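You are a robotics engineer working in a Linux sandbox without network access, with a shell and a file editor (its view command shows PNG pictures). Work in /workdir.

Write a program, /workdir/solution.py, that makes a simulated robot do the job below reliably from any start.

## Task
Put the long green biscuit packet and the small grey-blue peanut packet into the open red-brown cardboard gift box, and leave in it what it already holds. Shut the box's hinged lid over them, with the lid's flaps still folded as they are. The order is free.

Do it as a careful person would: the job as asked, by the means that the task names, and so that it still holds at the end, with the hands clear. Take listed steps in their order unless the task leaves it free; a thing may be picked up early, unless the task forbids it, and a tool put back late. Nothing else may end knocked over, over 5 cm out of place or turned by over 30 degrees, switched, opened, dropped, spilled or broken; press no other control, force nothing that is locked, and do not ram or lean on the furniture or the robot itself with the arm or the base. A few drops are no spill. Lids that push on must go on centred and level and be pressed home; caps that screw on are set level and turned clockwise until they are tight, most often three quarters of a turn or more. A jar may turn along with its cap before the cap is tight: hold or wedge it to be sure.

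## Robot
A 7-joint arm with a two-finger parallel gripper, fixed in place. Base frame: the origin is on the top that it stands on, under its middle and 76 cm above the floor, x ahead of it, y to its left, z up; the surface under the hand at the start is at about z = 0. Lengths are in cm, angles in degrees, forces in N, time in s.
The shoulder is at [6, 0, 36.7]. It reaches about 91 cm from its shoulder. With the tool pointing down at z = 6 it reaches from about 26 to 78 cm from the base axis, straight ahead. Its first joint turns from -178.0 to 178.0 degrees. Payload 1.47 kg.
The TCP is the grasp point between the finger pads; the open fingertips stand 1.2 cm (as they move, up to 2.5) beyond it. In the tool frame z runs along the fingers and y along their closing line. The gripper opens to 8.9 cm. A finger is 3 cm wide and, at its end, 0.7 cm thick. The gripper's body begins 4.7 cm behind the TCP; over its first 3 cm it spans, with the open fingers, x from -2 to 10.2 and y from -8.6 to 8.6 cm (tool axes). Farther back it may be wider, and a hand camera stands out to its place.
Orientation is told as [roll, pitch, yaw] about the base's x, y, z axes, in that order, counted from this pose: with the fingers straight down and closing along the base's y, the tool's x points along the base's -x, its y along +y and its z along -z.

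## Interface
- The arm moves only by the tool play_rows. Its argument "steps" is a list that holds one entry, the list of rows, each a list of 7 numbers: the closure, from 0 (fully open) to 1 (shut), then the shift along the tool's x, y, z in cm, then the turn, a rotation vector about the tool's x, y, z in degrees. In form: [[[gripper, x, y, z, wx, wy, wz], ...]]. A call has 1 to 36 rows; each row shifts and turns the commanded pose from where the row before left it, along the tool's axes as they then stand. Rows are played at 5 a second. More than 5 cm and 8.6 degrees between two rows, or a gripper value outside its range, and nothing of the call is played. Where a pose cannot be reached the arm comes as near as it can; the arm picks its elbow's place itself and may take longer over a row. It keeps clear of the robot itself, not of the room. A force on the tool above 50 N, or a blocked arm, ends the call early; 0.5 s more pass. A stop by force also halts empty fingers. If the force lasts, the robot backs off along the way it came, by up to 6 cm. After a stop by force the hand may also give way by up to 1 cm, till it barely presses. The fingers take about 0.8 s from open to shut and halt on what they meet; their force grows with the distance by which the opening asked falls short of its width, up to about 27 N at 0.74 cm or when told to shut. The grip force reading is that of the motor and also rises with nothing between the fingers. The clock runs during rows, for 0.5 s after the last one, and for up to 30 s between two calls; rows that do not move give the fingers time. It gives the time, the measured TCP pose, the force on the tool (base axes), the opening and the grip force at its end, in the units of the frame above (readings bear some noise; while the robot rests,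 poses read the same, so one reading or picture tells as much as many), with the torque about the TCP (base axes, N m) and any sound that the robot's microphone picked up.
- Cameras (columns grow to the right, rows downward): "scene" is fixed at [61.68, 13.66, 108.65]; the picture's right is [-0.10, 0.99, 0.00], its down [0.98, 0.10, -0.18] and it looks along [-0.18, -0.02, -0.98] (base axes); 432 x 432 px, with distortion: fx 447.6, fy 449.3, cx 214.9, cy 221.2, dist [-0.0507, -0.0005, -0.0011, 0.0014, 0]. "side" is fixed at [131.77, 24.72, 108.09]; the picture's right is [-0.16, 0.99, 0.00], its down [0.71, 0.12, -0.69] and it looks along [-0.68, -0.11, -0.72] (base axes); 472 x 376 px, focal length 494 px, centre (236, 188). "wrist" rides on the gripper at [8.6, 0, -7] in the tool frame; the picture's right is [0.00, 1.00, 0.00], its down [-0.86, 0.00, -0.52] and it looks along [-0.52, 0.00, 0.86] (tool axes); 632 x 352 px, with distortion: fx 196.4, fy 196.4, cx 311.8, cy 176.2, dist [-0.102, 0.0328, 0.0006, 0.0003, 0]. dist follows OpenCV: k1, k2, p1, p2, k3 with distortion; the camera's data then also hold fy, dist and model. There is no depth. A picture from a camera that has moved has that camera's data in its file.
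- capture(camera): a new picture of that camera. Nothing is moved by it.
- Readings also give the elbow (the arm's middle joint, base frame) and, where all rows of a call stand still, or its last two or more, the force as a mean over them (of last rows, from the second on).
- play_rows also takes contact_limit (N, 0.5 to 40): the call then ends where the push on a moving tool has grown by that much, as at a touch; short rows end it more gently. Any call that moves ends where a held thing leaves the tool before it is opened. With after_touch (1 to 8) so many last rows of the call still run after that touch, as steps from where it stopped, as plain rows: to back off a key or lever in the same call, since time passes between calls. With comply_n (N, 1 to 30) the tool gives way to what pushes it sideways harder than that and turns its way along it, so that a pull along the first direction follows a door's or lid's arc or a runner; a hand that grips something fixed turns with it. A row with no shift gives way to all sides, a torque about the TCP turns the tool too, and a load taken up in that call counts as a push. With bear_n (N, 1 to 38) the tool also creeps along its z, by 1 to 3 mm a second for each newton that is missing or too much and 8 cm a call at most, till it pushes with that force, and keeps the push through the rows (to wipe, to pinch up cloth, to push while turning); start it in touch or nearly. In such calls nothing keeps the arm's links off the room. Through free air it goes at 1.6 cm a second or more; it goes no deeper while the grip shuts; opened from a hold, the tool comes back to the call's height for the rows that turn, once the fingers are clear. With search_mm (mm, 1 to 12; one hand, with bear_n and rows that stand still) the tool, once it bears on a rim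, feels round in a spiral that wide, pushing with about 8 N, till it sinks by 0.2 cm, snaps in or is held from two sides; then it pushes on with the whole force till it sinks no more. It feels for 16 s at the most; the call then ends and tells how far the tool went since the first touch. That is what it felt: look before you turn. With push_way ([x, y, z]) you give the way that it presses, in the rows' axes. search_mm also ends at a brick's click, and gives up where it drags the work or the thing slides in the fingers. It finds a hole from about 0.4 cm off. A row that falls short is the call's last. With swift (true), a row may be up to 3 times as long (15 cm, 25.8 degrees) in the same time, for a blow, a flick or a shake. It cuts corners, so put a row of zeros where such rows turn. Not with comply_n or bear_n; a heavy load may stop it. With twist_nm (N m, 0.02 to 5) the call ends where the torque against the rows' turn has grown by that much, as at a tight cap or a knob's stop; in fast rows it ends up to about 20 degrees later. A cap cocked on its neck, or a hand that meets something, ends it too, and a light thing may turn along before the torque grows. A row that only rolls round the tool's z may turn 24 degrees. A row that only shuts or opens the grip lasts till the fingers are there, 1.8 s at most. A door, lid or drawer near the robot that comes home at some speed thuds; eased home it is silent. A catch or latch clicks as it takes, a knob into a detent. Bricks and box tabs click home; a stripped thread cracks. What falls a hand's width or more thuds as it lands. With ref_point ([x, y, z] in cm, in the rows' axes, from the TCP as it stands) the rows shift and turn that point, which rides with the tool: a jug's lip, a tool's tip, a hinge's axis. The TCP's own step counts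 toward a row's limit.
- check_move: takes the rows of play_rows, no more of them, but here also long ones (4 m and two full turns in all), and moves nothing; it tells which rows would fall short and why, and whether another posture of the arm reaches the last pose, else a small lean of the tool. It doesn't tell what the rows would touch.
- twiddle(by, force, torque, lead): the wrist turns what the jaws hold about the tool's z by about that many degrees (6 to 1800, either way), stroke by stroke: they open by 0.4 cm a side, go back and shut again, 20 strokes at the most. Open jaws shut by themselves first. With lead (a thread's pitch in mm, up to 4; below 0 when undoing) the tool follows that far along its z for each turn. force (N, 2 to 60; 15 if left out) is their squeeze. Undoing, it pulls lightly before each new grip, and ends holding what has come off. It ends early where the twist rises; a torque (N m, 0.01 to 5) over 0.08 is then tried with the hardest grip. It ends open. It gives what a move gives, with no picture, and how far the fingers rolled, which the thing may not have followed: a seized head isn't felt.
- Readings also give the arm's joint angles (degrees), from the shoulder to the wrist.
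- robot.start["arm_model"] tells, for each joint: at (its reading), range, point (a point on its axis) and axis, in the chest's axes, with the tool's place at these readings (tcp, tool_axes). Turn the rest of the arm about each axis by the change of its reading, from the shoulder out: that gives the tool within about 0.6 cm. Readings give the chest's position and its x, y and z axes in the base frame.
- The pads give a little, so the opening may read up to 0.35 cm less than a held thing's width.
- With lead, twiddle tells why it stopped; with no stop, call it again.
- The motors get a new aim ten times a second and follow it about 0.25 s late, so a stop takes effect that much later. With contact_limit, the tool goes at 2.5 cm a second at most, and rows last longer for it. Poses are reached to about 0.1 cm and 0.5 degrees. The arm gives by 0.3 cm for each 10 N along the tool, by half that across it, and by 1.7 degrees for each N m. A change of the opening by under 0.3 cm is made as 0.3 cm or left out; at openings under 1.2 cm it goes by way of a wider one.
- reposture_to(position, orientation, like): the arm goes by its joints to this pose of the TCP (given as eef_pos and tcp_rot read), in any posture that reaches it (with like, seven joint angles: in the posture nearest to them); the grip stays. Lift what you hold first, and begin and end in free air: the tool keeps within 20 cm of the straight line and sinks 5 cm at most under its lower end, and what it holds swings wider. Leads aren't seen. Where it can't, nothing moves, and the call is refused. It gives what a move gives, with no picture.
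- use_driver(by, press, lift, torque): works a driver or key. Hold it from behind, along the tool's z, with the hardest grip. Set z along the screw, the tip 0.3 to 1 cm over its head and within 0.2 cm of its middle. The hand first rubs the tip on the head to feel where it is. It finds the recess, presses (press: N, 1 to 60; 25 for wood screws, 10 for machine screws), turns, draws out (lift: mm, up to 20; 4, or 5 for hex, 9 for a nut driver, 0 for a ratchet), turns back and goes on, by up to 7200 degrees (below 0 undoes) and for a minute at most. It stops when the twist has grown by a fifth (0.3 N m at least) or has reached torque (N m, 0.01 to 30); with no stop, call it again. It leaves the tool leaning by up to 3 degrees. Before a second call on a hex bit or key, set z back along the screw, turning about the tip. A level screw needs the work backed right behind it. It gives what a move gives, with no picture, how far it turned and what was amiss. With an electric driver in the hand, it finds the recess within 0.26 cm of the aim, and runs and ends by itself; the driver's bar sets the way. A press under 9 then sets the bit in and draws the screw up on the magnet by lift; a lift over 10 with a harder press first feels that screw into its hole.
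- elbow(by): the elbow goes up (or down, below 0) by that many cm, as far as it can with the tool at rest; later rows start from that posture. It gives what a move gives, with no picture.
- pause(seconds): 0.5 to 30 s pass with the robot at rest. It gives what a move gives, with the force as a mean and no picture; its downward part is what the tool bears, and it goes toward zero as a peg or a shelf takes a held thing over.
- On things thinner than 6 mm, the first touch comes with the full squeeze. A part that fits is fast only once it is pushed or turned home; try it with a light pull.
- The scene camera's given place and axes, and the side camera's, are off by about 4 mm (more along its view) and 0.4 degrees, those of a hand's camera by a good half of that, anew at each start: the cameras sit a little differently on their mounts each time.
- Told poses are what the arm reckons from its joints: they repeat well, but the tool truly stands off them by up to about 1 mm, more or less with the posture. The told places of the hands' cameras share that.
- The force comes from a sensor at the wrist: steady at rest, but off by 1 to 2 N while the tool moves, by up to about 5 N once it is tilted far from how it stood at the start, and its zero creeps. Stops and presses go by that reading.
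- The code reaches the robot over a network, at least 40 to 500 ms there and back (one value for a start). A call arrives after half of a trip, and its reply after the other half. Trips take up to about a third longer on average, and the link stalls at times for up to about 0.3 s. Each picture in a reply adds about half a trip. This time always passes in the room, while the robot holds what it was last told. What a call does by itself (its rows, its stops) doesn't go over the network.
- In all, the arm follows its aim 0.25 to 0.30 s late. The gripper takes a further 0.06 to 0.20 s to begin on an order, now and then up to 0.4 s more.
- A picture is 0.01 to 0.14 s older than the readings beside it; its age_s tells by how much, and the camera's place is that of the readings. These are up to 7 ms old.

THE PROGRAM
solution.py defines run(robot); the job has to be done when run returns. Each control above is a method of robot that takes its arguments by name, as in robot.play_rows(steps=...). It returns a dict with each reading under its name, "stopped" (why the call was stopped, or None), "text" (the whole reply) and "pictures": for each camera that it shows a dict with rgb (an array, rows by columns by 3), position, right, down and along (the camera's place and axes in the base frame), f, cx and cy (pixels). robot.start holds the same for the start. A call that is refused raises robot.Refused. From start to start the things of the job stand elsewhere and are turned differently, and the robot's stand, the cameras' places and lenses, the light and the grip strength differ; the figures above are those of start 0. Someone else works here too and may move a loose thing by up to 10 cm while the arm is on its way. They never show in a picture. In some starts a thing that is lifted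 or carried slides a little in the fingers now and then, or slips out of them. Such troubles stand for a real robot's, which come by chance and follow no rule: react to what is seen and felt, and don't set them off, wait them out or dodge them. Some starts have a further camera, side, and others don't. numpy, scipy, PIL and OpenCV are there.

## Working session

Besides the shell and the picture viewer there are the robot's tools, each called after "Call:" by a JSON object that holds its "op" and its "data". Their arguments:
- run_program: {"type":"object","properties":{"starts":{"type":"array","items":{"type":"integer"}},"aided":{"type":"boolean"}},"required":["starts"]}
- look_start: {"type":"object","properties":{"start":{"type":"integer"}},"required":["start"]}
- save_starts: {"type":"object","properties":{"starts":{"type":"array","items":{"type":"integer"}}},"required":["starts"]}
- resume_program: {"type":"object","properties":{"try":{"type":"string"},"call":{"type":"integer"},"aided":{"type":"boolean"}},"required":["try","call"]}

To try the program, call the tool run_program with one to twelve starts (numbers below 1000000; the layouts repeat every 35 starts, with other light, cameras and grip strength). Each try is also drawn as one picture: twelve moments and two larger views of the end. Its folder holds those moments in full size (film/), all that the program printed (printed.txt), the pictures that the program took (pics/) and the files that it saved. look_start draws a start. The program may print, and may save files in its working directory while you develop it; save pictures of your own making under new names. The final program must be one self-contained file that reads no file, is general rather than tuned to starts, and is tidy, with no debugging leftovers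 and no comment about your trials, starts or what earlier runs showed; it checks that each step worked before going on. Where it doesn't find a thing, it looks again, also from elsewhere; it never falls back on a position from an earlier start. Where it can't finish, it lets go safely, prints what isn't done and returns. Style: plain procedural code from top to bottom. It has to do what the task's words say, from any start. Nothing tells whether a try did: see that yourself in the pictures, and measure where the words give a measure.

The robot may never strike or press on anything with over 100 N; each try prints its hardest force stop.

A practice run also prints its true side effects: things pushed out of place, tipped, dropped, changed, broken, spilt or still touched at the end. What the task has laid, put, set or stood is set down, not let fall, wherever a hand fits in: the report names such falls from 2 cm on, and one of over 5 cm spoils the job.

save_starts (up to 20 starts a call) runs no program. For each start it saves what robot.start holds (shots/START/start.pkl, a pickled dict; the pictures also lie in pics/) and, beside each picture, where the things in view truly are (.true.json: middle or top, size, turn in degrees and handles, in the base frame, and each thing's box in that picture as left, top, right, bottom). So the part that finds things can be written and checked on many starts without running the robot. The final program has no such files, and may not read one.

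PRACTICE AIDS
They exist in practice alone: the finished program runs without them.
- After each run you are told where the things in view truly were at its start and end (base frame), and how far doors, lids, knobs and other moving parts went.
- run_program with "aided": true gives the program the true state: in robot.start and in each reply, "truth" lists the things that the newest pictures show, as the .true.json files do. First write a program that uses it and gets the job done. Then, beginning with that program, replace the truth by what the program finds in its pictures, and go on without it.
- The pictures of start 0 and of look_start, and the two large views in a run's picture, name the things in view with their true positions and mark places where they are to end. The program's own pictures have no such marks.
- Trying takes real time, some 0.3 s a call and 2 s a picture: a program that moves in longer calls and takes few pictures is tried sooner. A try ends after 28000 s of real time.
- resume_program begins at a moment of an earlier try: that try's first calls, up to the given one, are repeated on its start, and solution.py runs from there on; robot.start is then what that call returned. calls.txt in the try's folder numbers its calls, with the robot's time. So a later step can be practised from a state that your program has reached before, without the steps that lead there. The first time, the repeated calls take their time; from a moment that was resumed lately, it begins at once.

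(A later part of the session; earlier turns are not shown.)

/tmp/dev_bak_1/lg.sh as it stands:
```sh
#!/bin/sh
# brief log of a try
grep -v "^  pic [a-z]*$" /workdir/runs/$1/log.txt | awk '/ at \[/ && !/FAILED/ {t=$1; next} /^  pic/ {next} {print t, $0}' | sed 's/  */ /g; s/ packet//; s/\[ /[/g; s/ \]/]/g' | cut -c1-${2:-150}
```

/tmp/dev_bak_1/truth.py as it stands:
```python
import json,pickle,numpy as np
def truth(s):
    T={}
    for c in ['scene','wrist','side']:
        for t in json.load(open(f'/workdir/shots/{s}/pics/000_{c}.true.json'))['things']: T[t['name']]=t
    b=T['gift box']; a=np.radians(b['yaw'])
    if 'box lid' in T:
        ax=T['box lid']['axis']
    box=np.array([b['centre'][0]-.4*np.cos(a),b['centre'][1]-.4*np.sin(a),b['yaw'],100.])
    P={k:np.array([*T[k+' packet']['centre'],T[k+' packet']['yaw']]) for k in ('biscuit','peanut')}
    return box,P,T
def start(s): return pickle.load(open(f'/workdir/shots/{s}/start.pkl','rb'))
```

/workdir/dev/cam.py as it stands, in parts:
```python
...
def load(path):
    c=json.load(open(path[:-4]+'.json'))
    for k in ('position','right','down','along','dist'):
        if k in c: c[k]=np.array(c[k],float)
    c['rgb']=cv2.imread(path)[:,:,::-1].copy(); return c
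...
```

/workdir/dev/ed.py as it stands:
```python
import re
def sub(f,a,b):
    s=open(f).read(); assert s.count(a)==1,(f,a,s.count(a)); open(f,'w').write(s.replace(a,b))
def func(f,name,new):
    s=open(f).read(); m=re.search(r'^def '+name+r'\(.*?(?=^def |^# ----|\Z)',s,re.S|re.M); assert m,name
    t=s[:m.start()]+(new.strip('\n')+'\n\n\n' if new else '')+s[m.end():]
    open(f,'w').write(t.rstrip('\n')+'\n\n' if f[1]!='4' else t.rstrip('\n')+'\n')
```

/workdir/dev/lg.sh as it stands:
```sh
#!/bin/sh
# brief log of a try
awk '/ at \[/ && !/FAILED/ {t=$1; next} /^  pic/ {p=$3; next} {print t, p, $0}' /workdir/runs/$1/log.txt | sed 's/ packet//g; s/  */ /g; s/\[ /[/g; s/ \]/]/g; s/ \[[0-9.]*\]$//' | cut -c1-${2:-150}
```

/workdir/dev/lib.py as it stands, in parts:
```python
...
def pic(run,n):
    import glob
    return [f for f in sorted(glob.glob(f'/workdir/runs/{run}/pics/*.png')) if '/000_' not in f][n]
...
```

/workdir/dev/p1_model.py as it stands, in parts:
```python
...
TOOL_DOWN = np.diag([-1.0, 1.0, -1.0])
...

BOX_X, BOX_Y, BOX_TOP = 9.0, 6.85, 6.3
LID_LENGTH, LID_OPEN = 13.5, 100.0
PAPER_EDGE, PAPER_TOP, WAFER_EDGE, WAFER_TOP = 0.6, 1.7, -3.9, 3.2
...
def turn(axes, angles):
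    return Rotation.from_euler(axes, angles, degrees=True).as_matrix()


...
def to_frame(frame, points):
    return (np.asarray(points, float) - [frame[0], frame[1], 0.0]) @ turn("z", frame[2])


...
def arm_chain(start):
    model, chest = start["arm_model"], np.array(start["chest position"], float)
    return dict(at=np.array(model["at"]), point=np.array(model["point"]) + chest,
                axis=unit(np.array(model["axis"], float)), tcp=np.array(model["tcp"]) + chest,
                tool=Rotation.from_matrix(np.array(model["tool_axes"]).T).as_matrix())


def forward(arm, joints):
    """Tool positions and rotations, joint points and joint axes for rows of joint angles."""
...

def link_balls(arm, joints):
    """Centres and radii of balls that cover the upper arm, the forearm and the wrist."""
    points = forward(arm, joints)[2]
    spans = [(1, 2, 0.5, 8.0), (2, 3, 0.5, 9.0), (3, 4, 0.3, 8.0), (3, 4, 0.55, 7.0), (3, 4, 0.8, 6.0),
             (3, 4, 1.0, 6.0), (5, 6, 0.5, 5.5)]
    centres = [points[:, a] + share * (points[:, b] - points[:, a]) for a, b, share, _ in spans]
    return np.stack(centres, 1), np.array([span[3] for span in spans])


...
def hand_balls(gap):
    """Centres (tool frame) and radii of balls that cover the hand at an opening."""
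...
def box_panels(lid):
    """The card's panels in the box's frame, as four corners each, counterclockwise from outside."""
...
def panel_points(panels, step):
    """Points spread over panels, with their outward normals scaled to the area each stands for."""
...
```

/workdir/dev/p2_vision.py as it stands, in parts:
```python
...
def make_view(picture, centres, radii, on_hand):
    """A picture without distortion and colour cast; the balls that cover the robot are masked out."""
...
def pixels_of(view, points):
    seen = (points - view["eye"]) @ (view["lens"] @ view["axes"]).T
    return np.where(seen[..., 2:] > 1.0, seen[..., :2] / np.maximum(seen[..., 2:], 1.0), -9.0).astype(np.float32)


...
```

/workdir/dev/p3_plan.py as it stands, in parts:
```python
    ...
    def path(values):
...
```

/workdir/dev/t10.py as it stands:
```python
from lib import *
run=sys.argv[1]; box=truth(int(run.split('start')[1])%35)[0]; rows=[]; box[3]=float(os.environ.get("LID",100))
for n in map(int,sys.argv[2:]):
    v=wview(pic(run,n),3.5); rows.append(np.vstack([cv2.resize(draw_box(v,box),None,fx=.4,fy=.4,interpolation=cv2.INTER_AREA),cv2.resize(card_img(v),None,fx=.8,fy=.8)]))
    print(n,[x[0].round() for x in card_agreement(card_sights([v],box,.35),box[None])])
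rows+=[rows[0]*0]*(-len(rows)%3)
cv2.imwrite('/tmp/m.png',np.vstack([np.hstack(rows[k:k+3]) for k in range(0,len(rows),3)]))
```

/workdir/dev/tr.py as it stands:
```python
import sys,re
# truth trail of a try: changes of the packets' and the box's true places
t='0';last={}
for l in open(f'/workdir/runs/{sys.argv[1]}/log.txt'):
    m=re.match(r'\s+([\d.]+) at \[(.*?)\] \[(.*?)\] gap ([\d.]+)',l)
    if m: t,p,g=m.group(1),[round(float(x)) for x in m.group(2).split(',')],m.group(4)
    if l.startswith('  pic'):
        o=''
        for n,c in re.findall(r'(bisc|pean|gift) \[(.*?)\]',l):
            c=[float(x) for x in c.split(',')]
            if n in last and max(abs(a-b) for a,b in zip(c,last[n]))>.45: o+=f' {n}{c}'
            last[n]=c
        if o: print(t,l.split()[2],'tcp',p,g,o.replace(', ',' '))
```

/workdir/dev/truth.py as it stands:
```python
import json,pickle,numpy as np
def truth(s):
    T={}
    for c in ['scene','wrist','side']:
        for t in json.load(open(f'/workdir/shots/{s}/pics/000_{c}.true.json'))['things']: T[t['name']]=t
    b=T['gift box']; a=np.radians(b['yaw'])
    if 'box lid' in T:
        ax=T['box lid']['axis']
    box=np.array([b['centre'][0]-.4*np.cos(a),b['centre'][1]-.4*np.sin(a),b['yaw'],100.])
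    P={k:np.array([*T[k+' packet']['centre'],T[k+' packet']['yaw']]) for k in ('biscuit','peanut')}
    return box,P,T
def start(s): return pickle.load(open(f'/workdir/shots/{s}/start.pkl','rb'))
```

View /workdir/runs/013_start73/film.png

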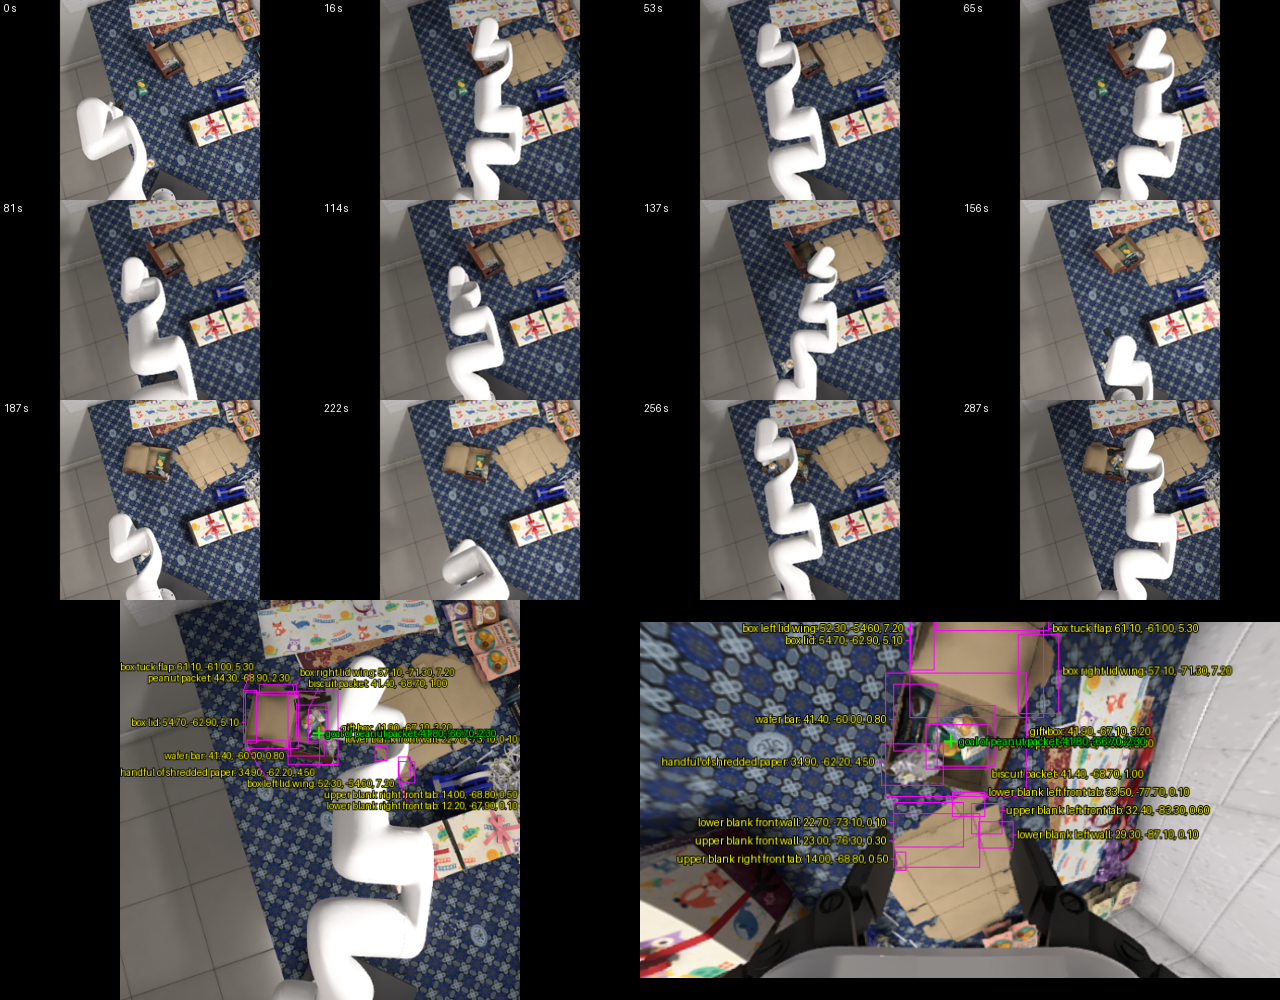

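```bash
cd /workdir/dev; python3 t10.py 013_start73 3 4 5 6 12 25;  ./lg.sh 013_start77 150 | grep -v 'find_packets\|right_colour\|in_reach\|lies_at' | cut -c1-130; python3 tr.py 013_start77
```

```text
3 [np.float64(71.0), np.float64(77.0)]
4 [np.float64(56.0), np.float64(67.0)]
5 [np.float64(67.0), np.float64(88.0)]
6 [np.float64(73.0), np.float64(92.0)]
12 [np.float64(70.0), np.float64(96.0)]
25 [np.float64(110.0), np.float64(132.0)]
 #2 find_boxes (100.00) -> (([47.7 31.3 62. 100.] 0.72) ([47.7 31.3 62. 100.] 0.72) ([47.7 31.3 62. 100.] 0.72) ([47.7 31.5 62. 10
26.8 #6 mount_error ([47.7 31.3 62. 100.]) -> [0.13 -0.12 -0.27 -0.08 -0.06 0.02]
26.8 #6 fit_lid ([47.7 31.3 62. 100.] <14>) -> [47.7 31.3 62. 100.]
26.8 #6 fit_box 4 ([47.33 31.75 60.5 98.5] 0.92) before 284/363 after 332
26.8 #6 inspect_box ([47.7 31.3 62. 100.]) -> ({} {} {} {})
43.8 #11 fit_packet (biscuit [62.2 55.8 300. 1.3] 14.00) -> ([63.55 57.95 292. 1.3] 0.82)
43.8 #11 fit_packet (biscuit [62.2 55.8 300. 1.3] 14.00) -> ([63.55 57.95 292. 1.3] 0.83)
43.8 #11 plan_transfer (biscuit [63.55 57.95 292. 1.3]) -> ([7.92 28.56 -4.44 0.37 3.59 0.02 2.76 93.37 31.28 3.43] 3.81)
43.8 #11 awkward 2.83
43.8 #11 plan_drag (biscuit [63.55 57.95 292. 1.3]) -> ((([54.48 48.32 28.] <3>) ([60.2 54.4 11.67] <3>) ([61.95 56.26 6.67] <3>) 
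71.2 #12 fit_packet (biscuit [63.55 57.95 292. 1.3] 3.00) -> ([63.65 58.05 292. 1.3] 0.83)
91.8 #17 fit_packet (biscuit [58.6 52.2 280. 1.3] 14.00) -> ([59.3 52.75 282. 1.3] 0.77)
91.8 #17 fit_packet (biscuit [58.6 52.2 280. 1.3] 14.00) -> ([59.15 52.75 282. 1.3] 0.78)
91.8 #17 plan_transfer (biscuit [59.15 52.75 282. 1.3]) -> ([178.47 -11.61 1.13 0.5 3.64 0. 2.53 -91.12 -7.98 0.11] 0.95)
100.3 #18 box_moved () -> False
103.5 #19 fit_packet (biscuit [59.15 52.75 282. 1.3] 3.00) -> ([59.1 52.7 282. 1.3] 0.77)
116.2 #21 held [-0.09 0.01 0.1] swing 0.4 q 0.97
119.5 #21 plan_place (biscuit <15>) -> ([3.67 -0.03 2.37 -89.65 -4.23 0.29] 0.53)
130.2 #22 held [-0.04 -0.02 0.26] swing -0.2 q 0.79
130.2 #23 fit_box 1 ([46.36 29.05 66.1 102.65] 0.30) before 3/31 after 36
130.2 #23 box_moved () -> True
130.2 #26 find_boxes (98.50) -> (([46.5 28.9 68. 106.5] 0.55) ([96.9 51.7 92. 98.5] 0.02) ([96.9 51.7 92. 98.5] 0.02) ([96.9 51.7 
147.0 #28 fit_lid ([46.5 28.9 68. 106.5] <14>) -> [46.5 28.9 68. 110.]
147.0 #28 fit_box 2 ([46.28 28.82 66.5 105.15] 0.86) before 155/220 after 191
147.0 #28 inspect_box ([46.5 28.9 68. 106.5]) -> ({} {})
147.0 #28 plan_place (biscuit <15>) -> ([3.75 0. 2.23 -89.95 -8.39 -0.46] 0.44)
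155.1 #29 held [0.02 -0. 0.01] swing -0.2 q 0.96
155.1 #30 fit_box 1 ([46.36 29.04 66.15 102.95] 0.16) before 17/33 after 19
155.1 #30 box_moved () -> False
170.2 #31 lay_in_box (biscuit) -> True
172.0 #32 fit_packet (biscuit [46.28 28.82 66.5 105.15] 6.00 -0.70) -> ([48.28 32.02 66. 1.3] 0.80)
172.0 #32_in_box (biscuit) -> [3.73 -0.56 -0.5 1.3]
184.4 #37 fit_packet (peanut [28. 24.6 260. 1.3] 14.00) -> ([28.4 25.15 266. 1.3] 0.89)
184.4 #37 fit_packet (peanut [28. 24.6 260. 1.3] 14.00) -> ([28.4 25.15 266. 1.3] 0.90)
184.4 #37 plan_transfer (peanut [28.4 25.15 266. 1.3]) -> ([178.8 -11.67 0.09 0.5 3.1 0.6 3.19 -84.49 -13.38 1.8] 2.04)
192.7 #38 fit_box 1 ([46.65 28.75 65.35 103.2] 0.88) before 151/183 after 161
192.7 #38 box_moved () -> False
196.4 #39 fit_packet (peanut [28.4 25.15 266. 1.3] 3.00) -> ([28.75 25.35 268. 1.3] 0.83)
208.4 #41 held [0.06 -0.03 0.1] swing -0.1 q 0.88
211.6 #41 plan_place (peanut <15>) -> ([3.39 0.77 3.07 -86.87 -13.27 0.37] 1.35)
221.9 #42 held [-0.16 0. 0.28] swing 0.1 q 0.69
224.7 #43 held [0.05 0.01 -0.03] swing 0.0 q 0.90
227.4 #44 fit_box 1 ([46.35 28.97 66.15 105.15] 0.19) before 21/39 after 23
227.4 #44 box_moved () -> False
241.8 #45 lay_in_box (peanut) -> True
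243.8 #46 fit_packet (peanut [46.28 28.82 66.5 105.15] 6.00 -0.70) -> ([46.43 32.42 66. 1.3] 0.82)
243.8 #46_in_box (peanut) -> [3.36 1.3 -0.5 1.3]
243.8 #46 plan_lid () -> ([-3.44 11.08 -90.14 0.54 -0.86] 0.08)
247.7 #47 fit_box 1 ([46.88 28.67 66.9 108.15] 0.57) before 66/74 after 68
247.7 #47 box_moved () -> False
253.5 #47 264.5 at [48.7, 24.0, 8.94] [-0.8, 0.5, 156.5] gap 0.0 F [-0.3, -0.2, 1.2] J [35, 28, -6, 125, 6, 27, 48] FAILED [48.68 
270.3 #48 fit_lid ([46.28 28.82 66.5 105.15] <66>) -> [46.28 28.82 66.5 0.]
83.9 #13 tcp [58, 52, 28] 0.0  bisc[59.1 52.8 0.8] gift[46.4 29.1 3.2]
116.2 #21 tcp [58, 52, 8] 3.17  bisc[58.6 52.6 5.8]
130.2 #22 tcp [49, 35, 28] 3.17  bisc[49.4 34.9 25.8]
142.6 #27 tcp [30, 24, 28] 3.17  bisc[30.0 23.5 25.9]
147.0 #28 tcp [51, 12, 28] 3.17  bisc[51.8 12.4 25.8]
155.1 #29 tcp [48, 32, 28] 3.17  bisc[48.0 32.1 25.8]
163.2 #31 tcp [48, 32, 5] 3.17  bisc[48.0 32.2 2.4]
172.0 #32 tcp [42, 31, 28] 6.24  bisc[48.2 32.0 1.0]
208.4 #41 tcp [28, 25, 8] 3.29  pean[27.9 25.1 6.1]
221.9 #42 tcp [47, 32, 28] 3.29  pean[47.0 32.3 26.1]
234.6 #45 tcp [47, 32, 5] 3.29  pean[46.9 32.3 3.3]
243.8 #46 tcp [42, 31, 28] 7.15  pean[46.7 32.3 2.7]
```

View /tmp/m.png

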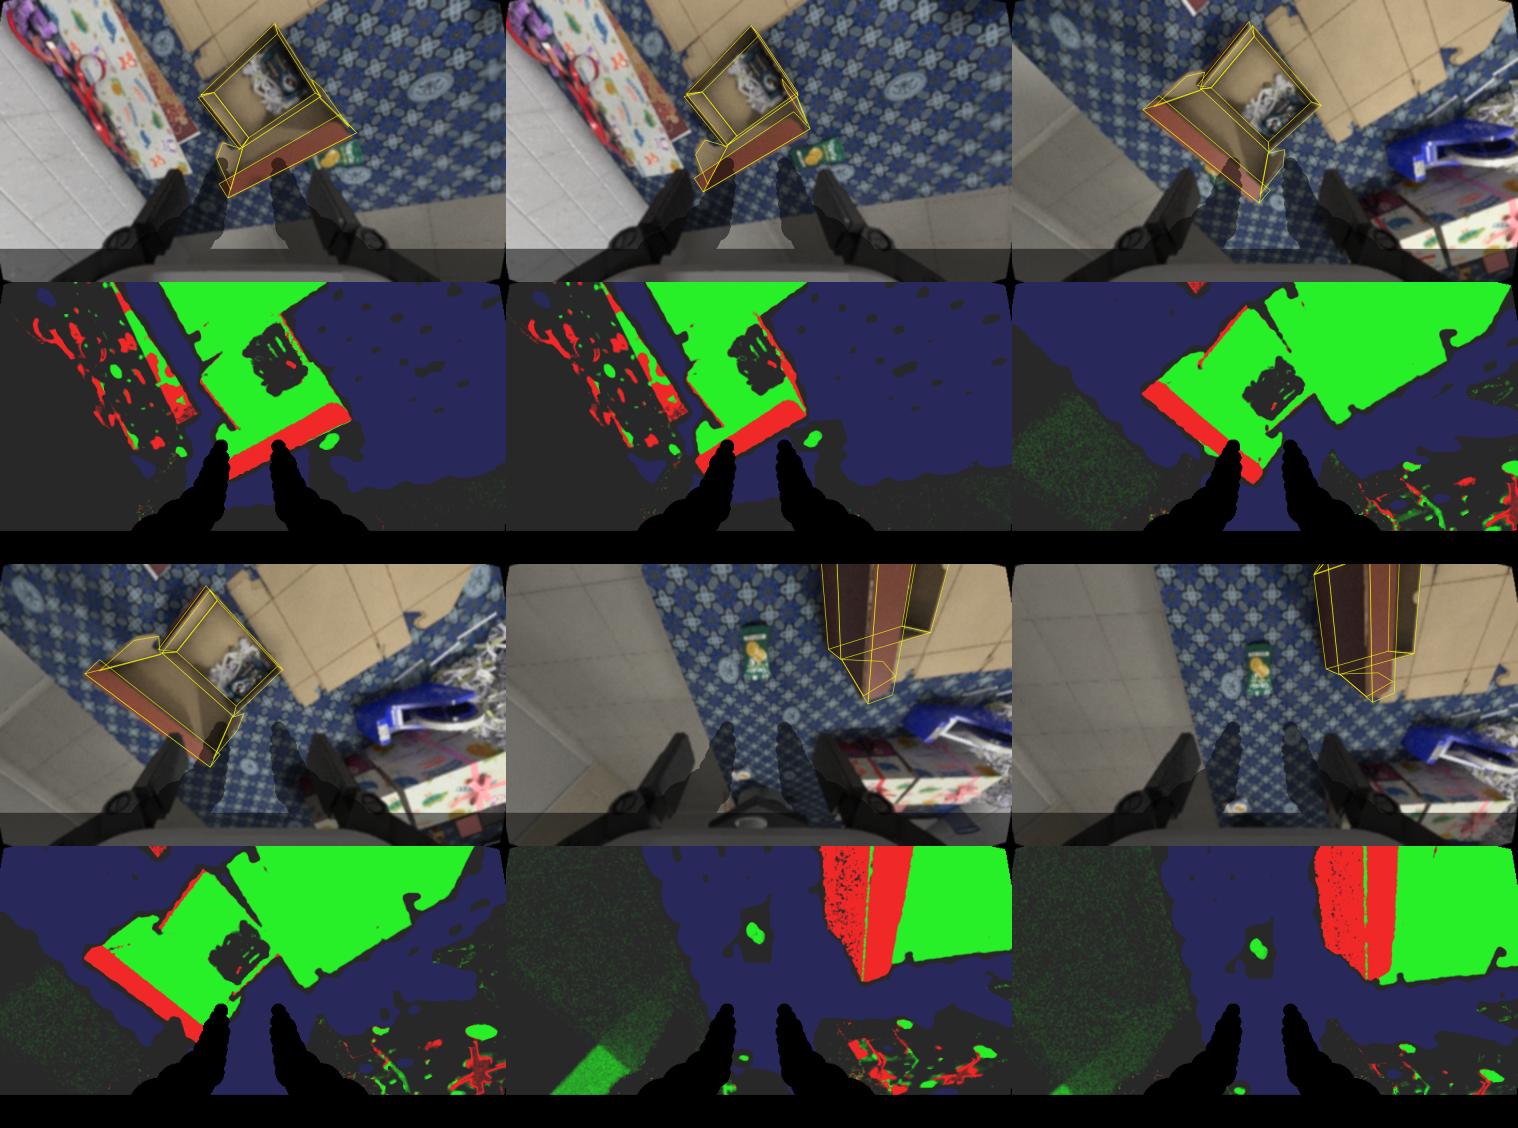

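```bash
cd /workdir/dev; grep -n -A12 '^plan_drag' ../runs/013_start77/log.txt | cut -c1-420 | head -16; cat > t12.py <<'EOF'
from lib import *
import re
run=sys.argv[1]; t0,t1=map(float,sys.argv[2:4]); s=int(run.split('start')[1])%35; box=truth(s)[0]; card=panel_points(box_panels(100),.2)[0]; arm=arm_chain(start(s))
from scipy.spatial import cKDTree
K=cKDTree(card)
for l in open(f'/workdir/runs/{run}/log.txt'):
    m=re.match(r'\s+([\d.]+) at (\[.*?\]) (\[.*?\]) gap ([\d.]+) F (\[.*?\]) J (\[.*?\])',l)
    if m and t0<=float(m[1])<=t1:
        p,r,g,F,J=[eval(m[k]) for k in range(2,7)]; R=turn('xyz',r)@TOOL_DOWN; c,rad=hand_balls(g)
        d,i=K.query(to_frame(box,c@R.T+p)); d-=rad; k=d.argmin(); L,lr=link_balls(arm,np.array([J],float)); dl=K.query(to_frame(box,L[0]))[0]-lr
        print(m[1],p,r,g,F,'clear %.1f'%d[k],'ball',c[k].round(1),'card',card[i[k]].round(1),'links %.1f'%dl.min())
EOF
python3 t12.py 013_start77 60 85; ls ../runs/013_start77/film
```

```text
30:plan_drag (biscuit packet [ 63.55  57.95 292.     1.3 ]) -> ((([54.48 48.32 28.  ] <3>) ([60.2  54.4  11.67] <3>) ([61.95 56.26  6.67] <3>) ([63.01 57.37  3.67] <3>)) 0.62 0.25) [4.5]
31-    69.0 at [54.42, 48.37, 28.05] [7.3, 26.2, -116.9] gap 8.88 F [-0.4, 1.1, 1.4] J [41, 27, 4, 98, -1, 27, -16] 
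32-    71.2 at [60.14, 54.4, 11.57] [7.3, 26.0, -116.7] gap 0.0 F [-0.5, 0.6, 1.0] J [43, 60, 3, 72, -3, 22, -15] 
33-  pic wrist #12
34-fit_packet (biscuit packet [ 63.55  57.95 292.     1.3 ] 3.00) -> ([ 63.65  58.05 292.     1.3 ] 0.83) [0.2]
35-lies_at (biscuit packet [ 63.55  57.95 292.     1.3 ]) -> True [0.3]
36-    74.0 at [61.98, 56.22, 6.67] [7.3, 26.0, -116.7] gap 0.0 F [-0.4, 1.0, 1.1] J [43, 73, 3, 54, -3, 25, -16] 
37-    79.8 at [57.79, 51.56, 3.67] [7.3, 26.0, -116.7] gap 0.0 F [-0.3, 1.4, 1.2] J [44, 63, 2, 80, 0, 10, -18] 
38-    83.9 at [57.71, 51.59, 28.07] [7.3, 26.0, -116.7] gap 0.0 F [-0.1, 0.7, 0.8] J [43, 36, 3, 84, -1, 33, -17] 
39-  pic scene #13 bisc [59.1, 52.8, 0.8] None tNone None gift [46.4, 29.1, 3.2] 66.0 t0 [0.0, 6.3] pean [28.4, 25.2, 1.0] -94.0 t0 [0.0, 2.0]
40-  pic wrist #14
41-  pic side #15
42-find_packets (biscuit packet) -> (([ 58.6  52.2 280.    1.3] 0.76) ([ 71.2  52.8 260.    1.3] 0.38) ([ 86.2 -29.4 300.    1.3] 0.23) ([ 68.2  22.2 100.    1.3] 0.21)) [1.4]
69.0 [54.42, 48.37, 28.05] [7.3, 26.2, -116.9] 8.88 [-0.4, 1.1, 1.4] clear 10.9 ball [-1.1 -4.8  0.8] card [ 8.6  8.7 19.6] links 19.7
71.2 [60.14, 54.4, 11.57] [7.3, 26.0, -116.7] 0.0 [-0.5, 0.6, 1.0] clear 8.3 ball [ -4.    0.  -10.3] card [ 8.7  4.2 15.9] links 4.4
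74.0 [61.98, 56.22, 6.67] [7.3, 26.0, -116.7] 0.0 [-0.4, 1.0, 1.1] clear 9.1 ball [  0.    0.  -20.5] card [ 8.3  6.8 19.5] links 1.8
79.8 [57.79, 51.56, 3.67] [7.3, 26.0, -116.7] 0.0 [-0.3, 1.4, 1.2] clear 2.4 ball [  0.    0.  -20.5] card [ 8.3  6.8 19.5] links -2.8
83.9 [57.71, 51.59, 28.07] [7.3, 26.0, -116.7] 0.0 [-0.1, 0.7, 0.8] clear 14.9 ball [-4.   0.  -8.8] card [ 8.3  6.8 19.5] links 19.5
00_0s.png
01_24s.png
02_41s.png
03_80s.png
04_100s.png
05_113s.png
06_133s.png
07_152s.png
08_174s.png
09_208s.png
10_235s.png
11_271s.png
```

```bash
cd /workdir/dev; cat > t13.py <<'EOF'
from lib import *
import re,cam
rows=[]
for spec in sys.argv[1:]:
    run,n=spec.split(':'); s=int(run.split('start')[1])%35; arm=arm_chain(start(s))
    for l in open(f'/workdir/runs/{run}/log.txt'):
        m=re.match(r'\s+([\d.]+) at (\[.*?\]) (\[.*?\]) gap ([\d.]+) F (\[.*?\]) J (\[.*?\])',l)
        if m: p,r,g,F,J=[eval(m[k]) for k in range(2,7)]
        if re.match(rf'  pic \w+ #{n}\b',l): break
    c=cam.load(pic(run,int(n))); R=turn('xyz',r)@TOOL_DOWN; b,rad=hand_balls(g); L,lr=link_balls(arm,np.array([J],float))
    v=make_view(c,np.zeros((0,3)),[],False); im=cv2.resize(c['rgb'][...,::-1].copy(),None,fx=1.6,fy=1.6)
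    for q,rr,col in [(x,y,(0,0,255)) for x,y in zip(L[0],lr)]+[(x,y,(0,200,0)) for x,y in zip((b@R.T+p)[rad>2],rad[rad>2])]+[(x,.5,(255,0,0)) for x in forward(arm,np.array([J],float))[2][0]]:
        px=pixels_of(v,q)*1.6; cv2.circle(im,tuple(int(x) for x in px),int(1.6*c['f']*rr/((q-v['eye'])@v['axes'][2])),col,1)
    rows.append(cv2.resize(im[:600,:690],(600,522)))
rows+=[rows[0]*0]*(-len(rows)%3)
cv2.imwrite('/tmp/m.png',np.vstack([np.hstack(rows[k:k+3]) for k in range(0,len(rows),3)]))
EOF
python3 t13.py 013_start77:13 013_start77:15 013_start77:26 013_start91:13 013_start91:15 013_start93:15; python3 -c "
from lib import *
a=arm_chain(start(0)); print(forward(a,np.array([[0,0,0,90,0,90,0.]])))"
```

```text
(array([[53.11, -0.02, 49.08]]), array([[[ 1., -0., -0.],
        [-0., -1.,  0.],
        [-0., -0., -1.]]]), array([[[ 5.99, -0.02, 36.71],
        [ 5.99, -0.02, 36.71],
        [ 6.  , -0.02, 66.01],
        [11.24, -0.01, 66.02],
        [45.5 , -0.02, 73.76],
        [45.5 , -0.02, 73.76],
        [53.1 , -0.02, 64.06]]]), array([[[ 0.,  0.,  1.],
        [ 0.,  1.,  0.],
        [ 0., -0.,  1.],
        [ 0.,  1.,  0.],
        [ 1., -0., -0.],
        [ 0.,  1.,  0.],
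        [-0.,  0., -1.]]]))
```

View /tmp/m.png

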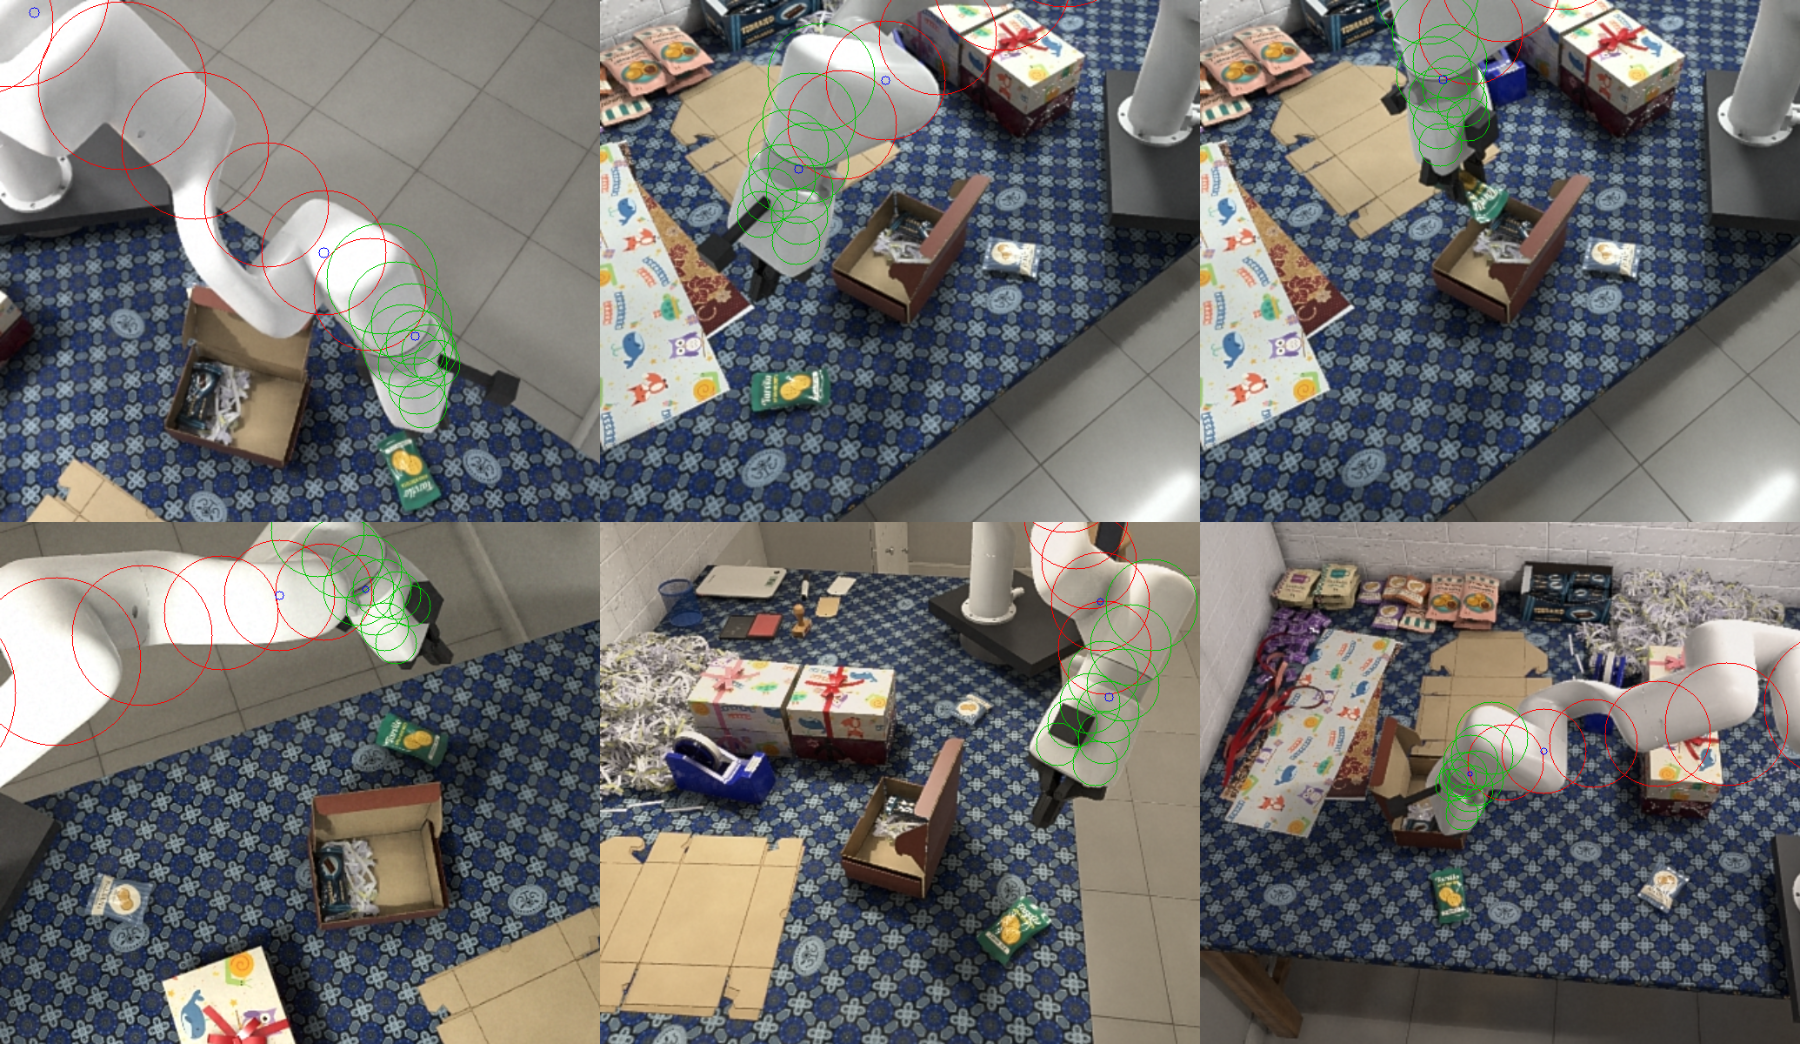

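```bash
cd /workdir/dev; cat > /tmp/e.py <<'EOF'
import sys; sys.path.insert(0,'/workdir/dev')
from ed import *
func('p1_model.py','link_balls','''
def link_balls(arm, joints):
    """Centres and radii of balls that cover the upper arm, the elbow, the bowed forearm and the wrist."""
    points, axes = forward(arm, joints)[2:]
    joint, axis, along, across, side, radii = np.array(ARM_BALLS).T
    joint, axis, across = joint.astype(int), axis.astype(int), across.astype(int)
    return points[:, joint] + along[:, None] * axes[:, axis] + side[:, None] * axes[:, across], radii
''')
sub('p1_model.py','''
BOX_X, BOX_Y''','''# Each ball: the joint it is reckoned from, an axis and the way along it, another axis and the way along that, its radius.
ARM_BALLS = [(1, 2, 10, 1, 3, 8.5), (2, 2, -10, 3, 0, 7.0), (3, 2, 0, 3, -5, 7.0), (3, 2, 0, 3, 4, 7.0),
             (4, 4, -31, 3, 3, 7.0), (4, 4, -24, 3, 0, 5.5), (4, 4, -18, 5, 0, 5.0), (4, 4, -13, 5, -4, 4.5),
             (4, 4, -8, 5, -7, 4.3), (4, 4, -3, 5, -8, 4.3), (4, 4, 0, 5, -7, 4.9), (4, 4, 0, 5, -2, 4.9),
             (4, 4, 0, 5, 2, 4.9), (6, 6, -12, 5, 0, 5.0), (6, 6, -7, 5, 0, 5.0)]

BOX_X, BOX_Y''')
EOF
python3 /tmp/e.py; python3 t13.py 013_start77:13 013_start77:15 013_start96:13 013_start91:13 013_start98:13 013_start93:15
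```

```text
(no output)
```

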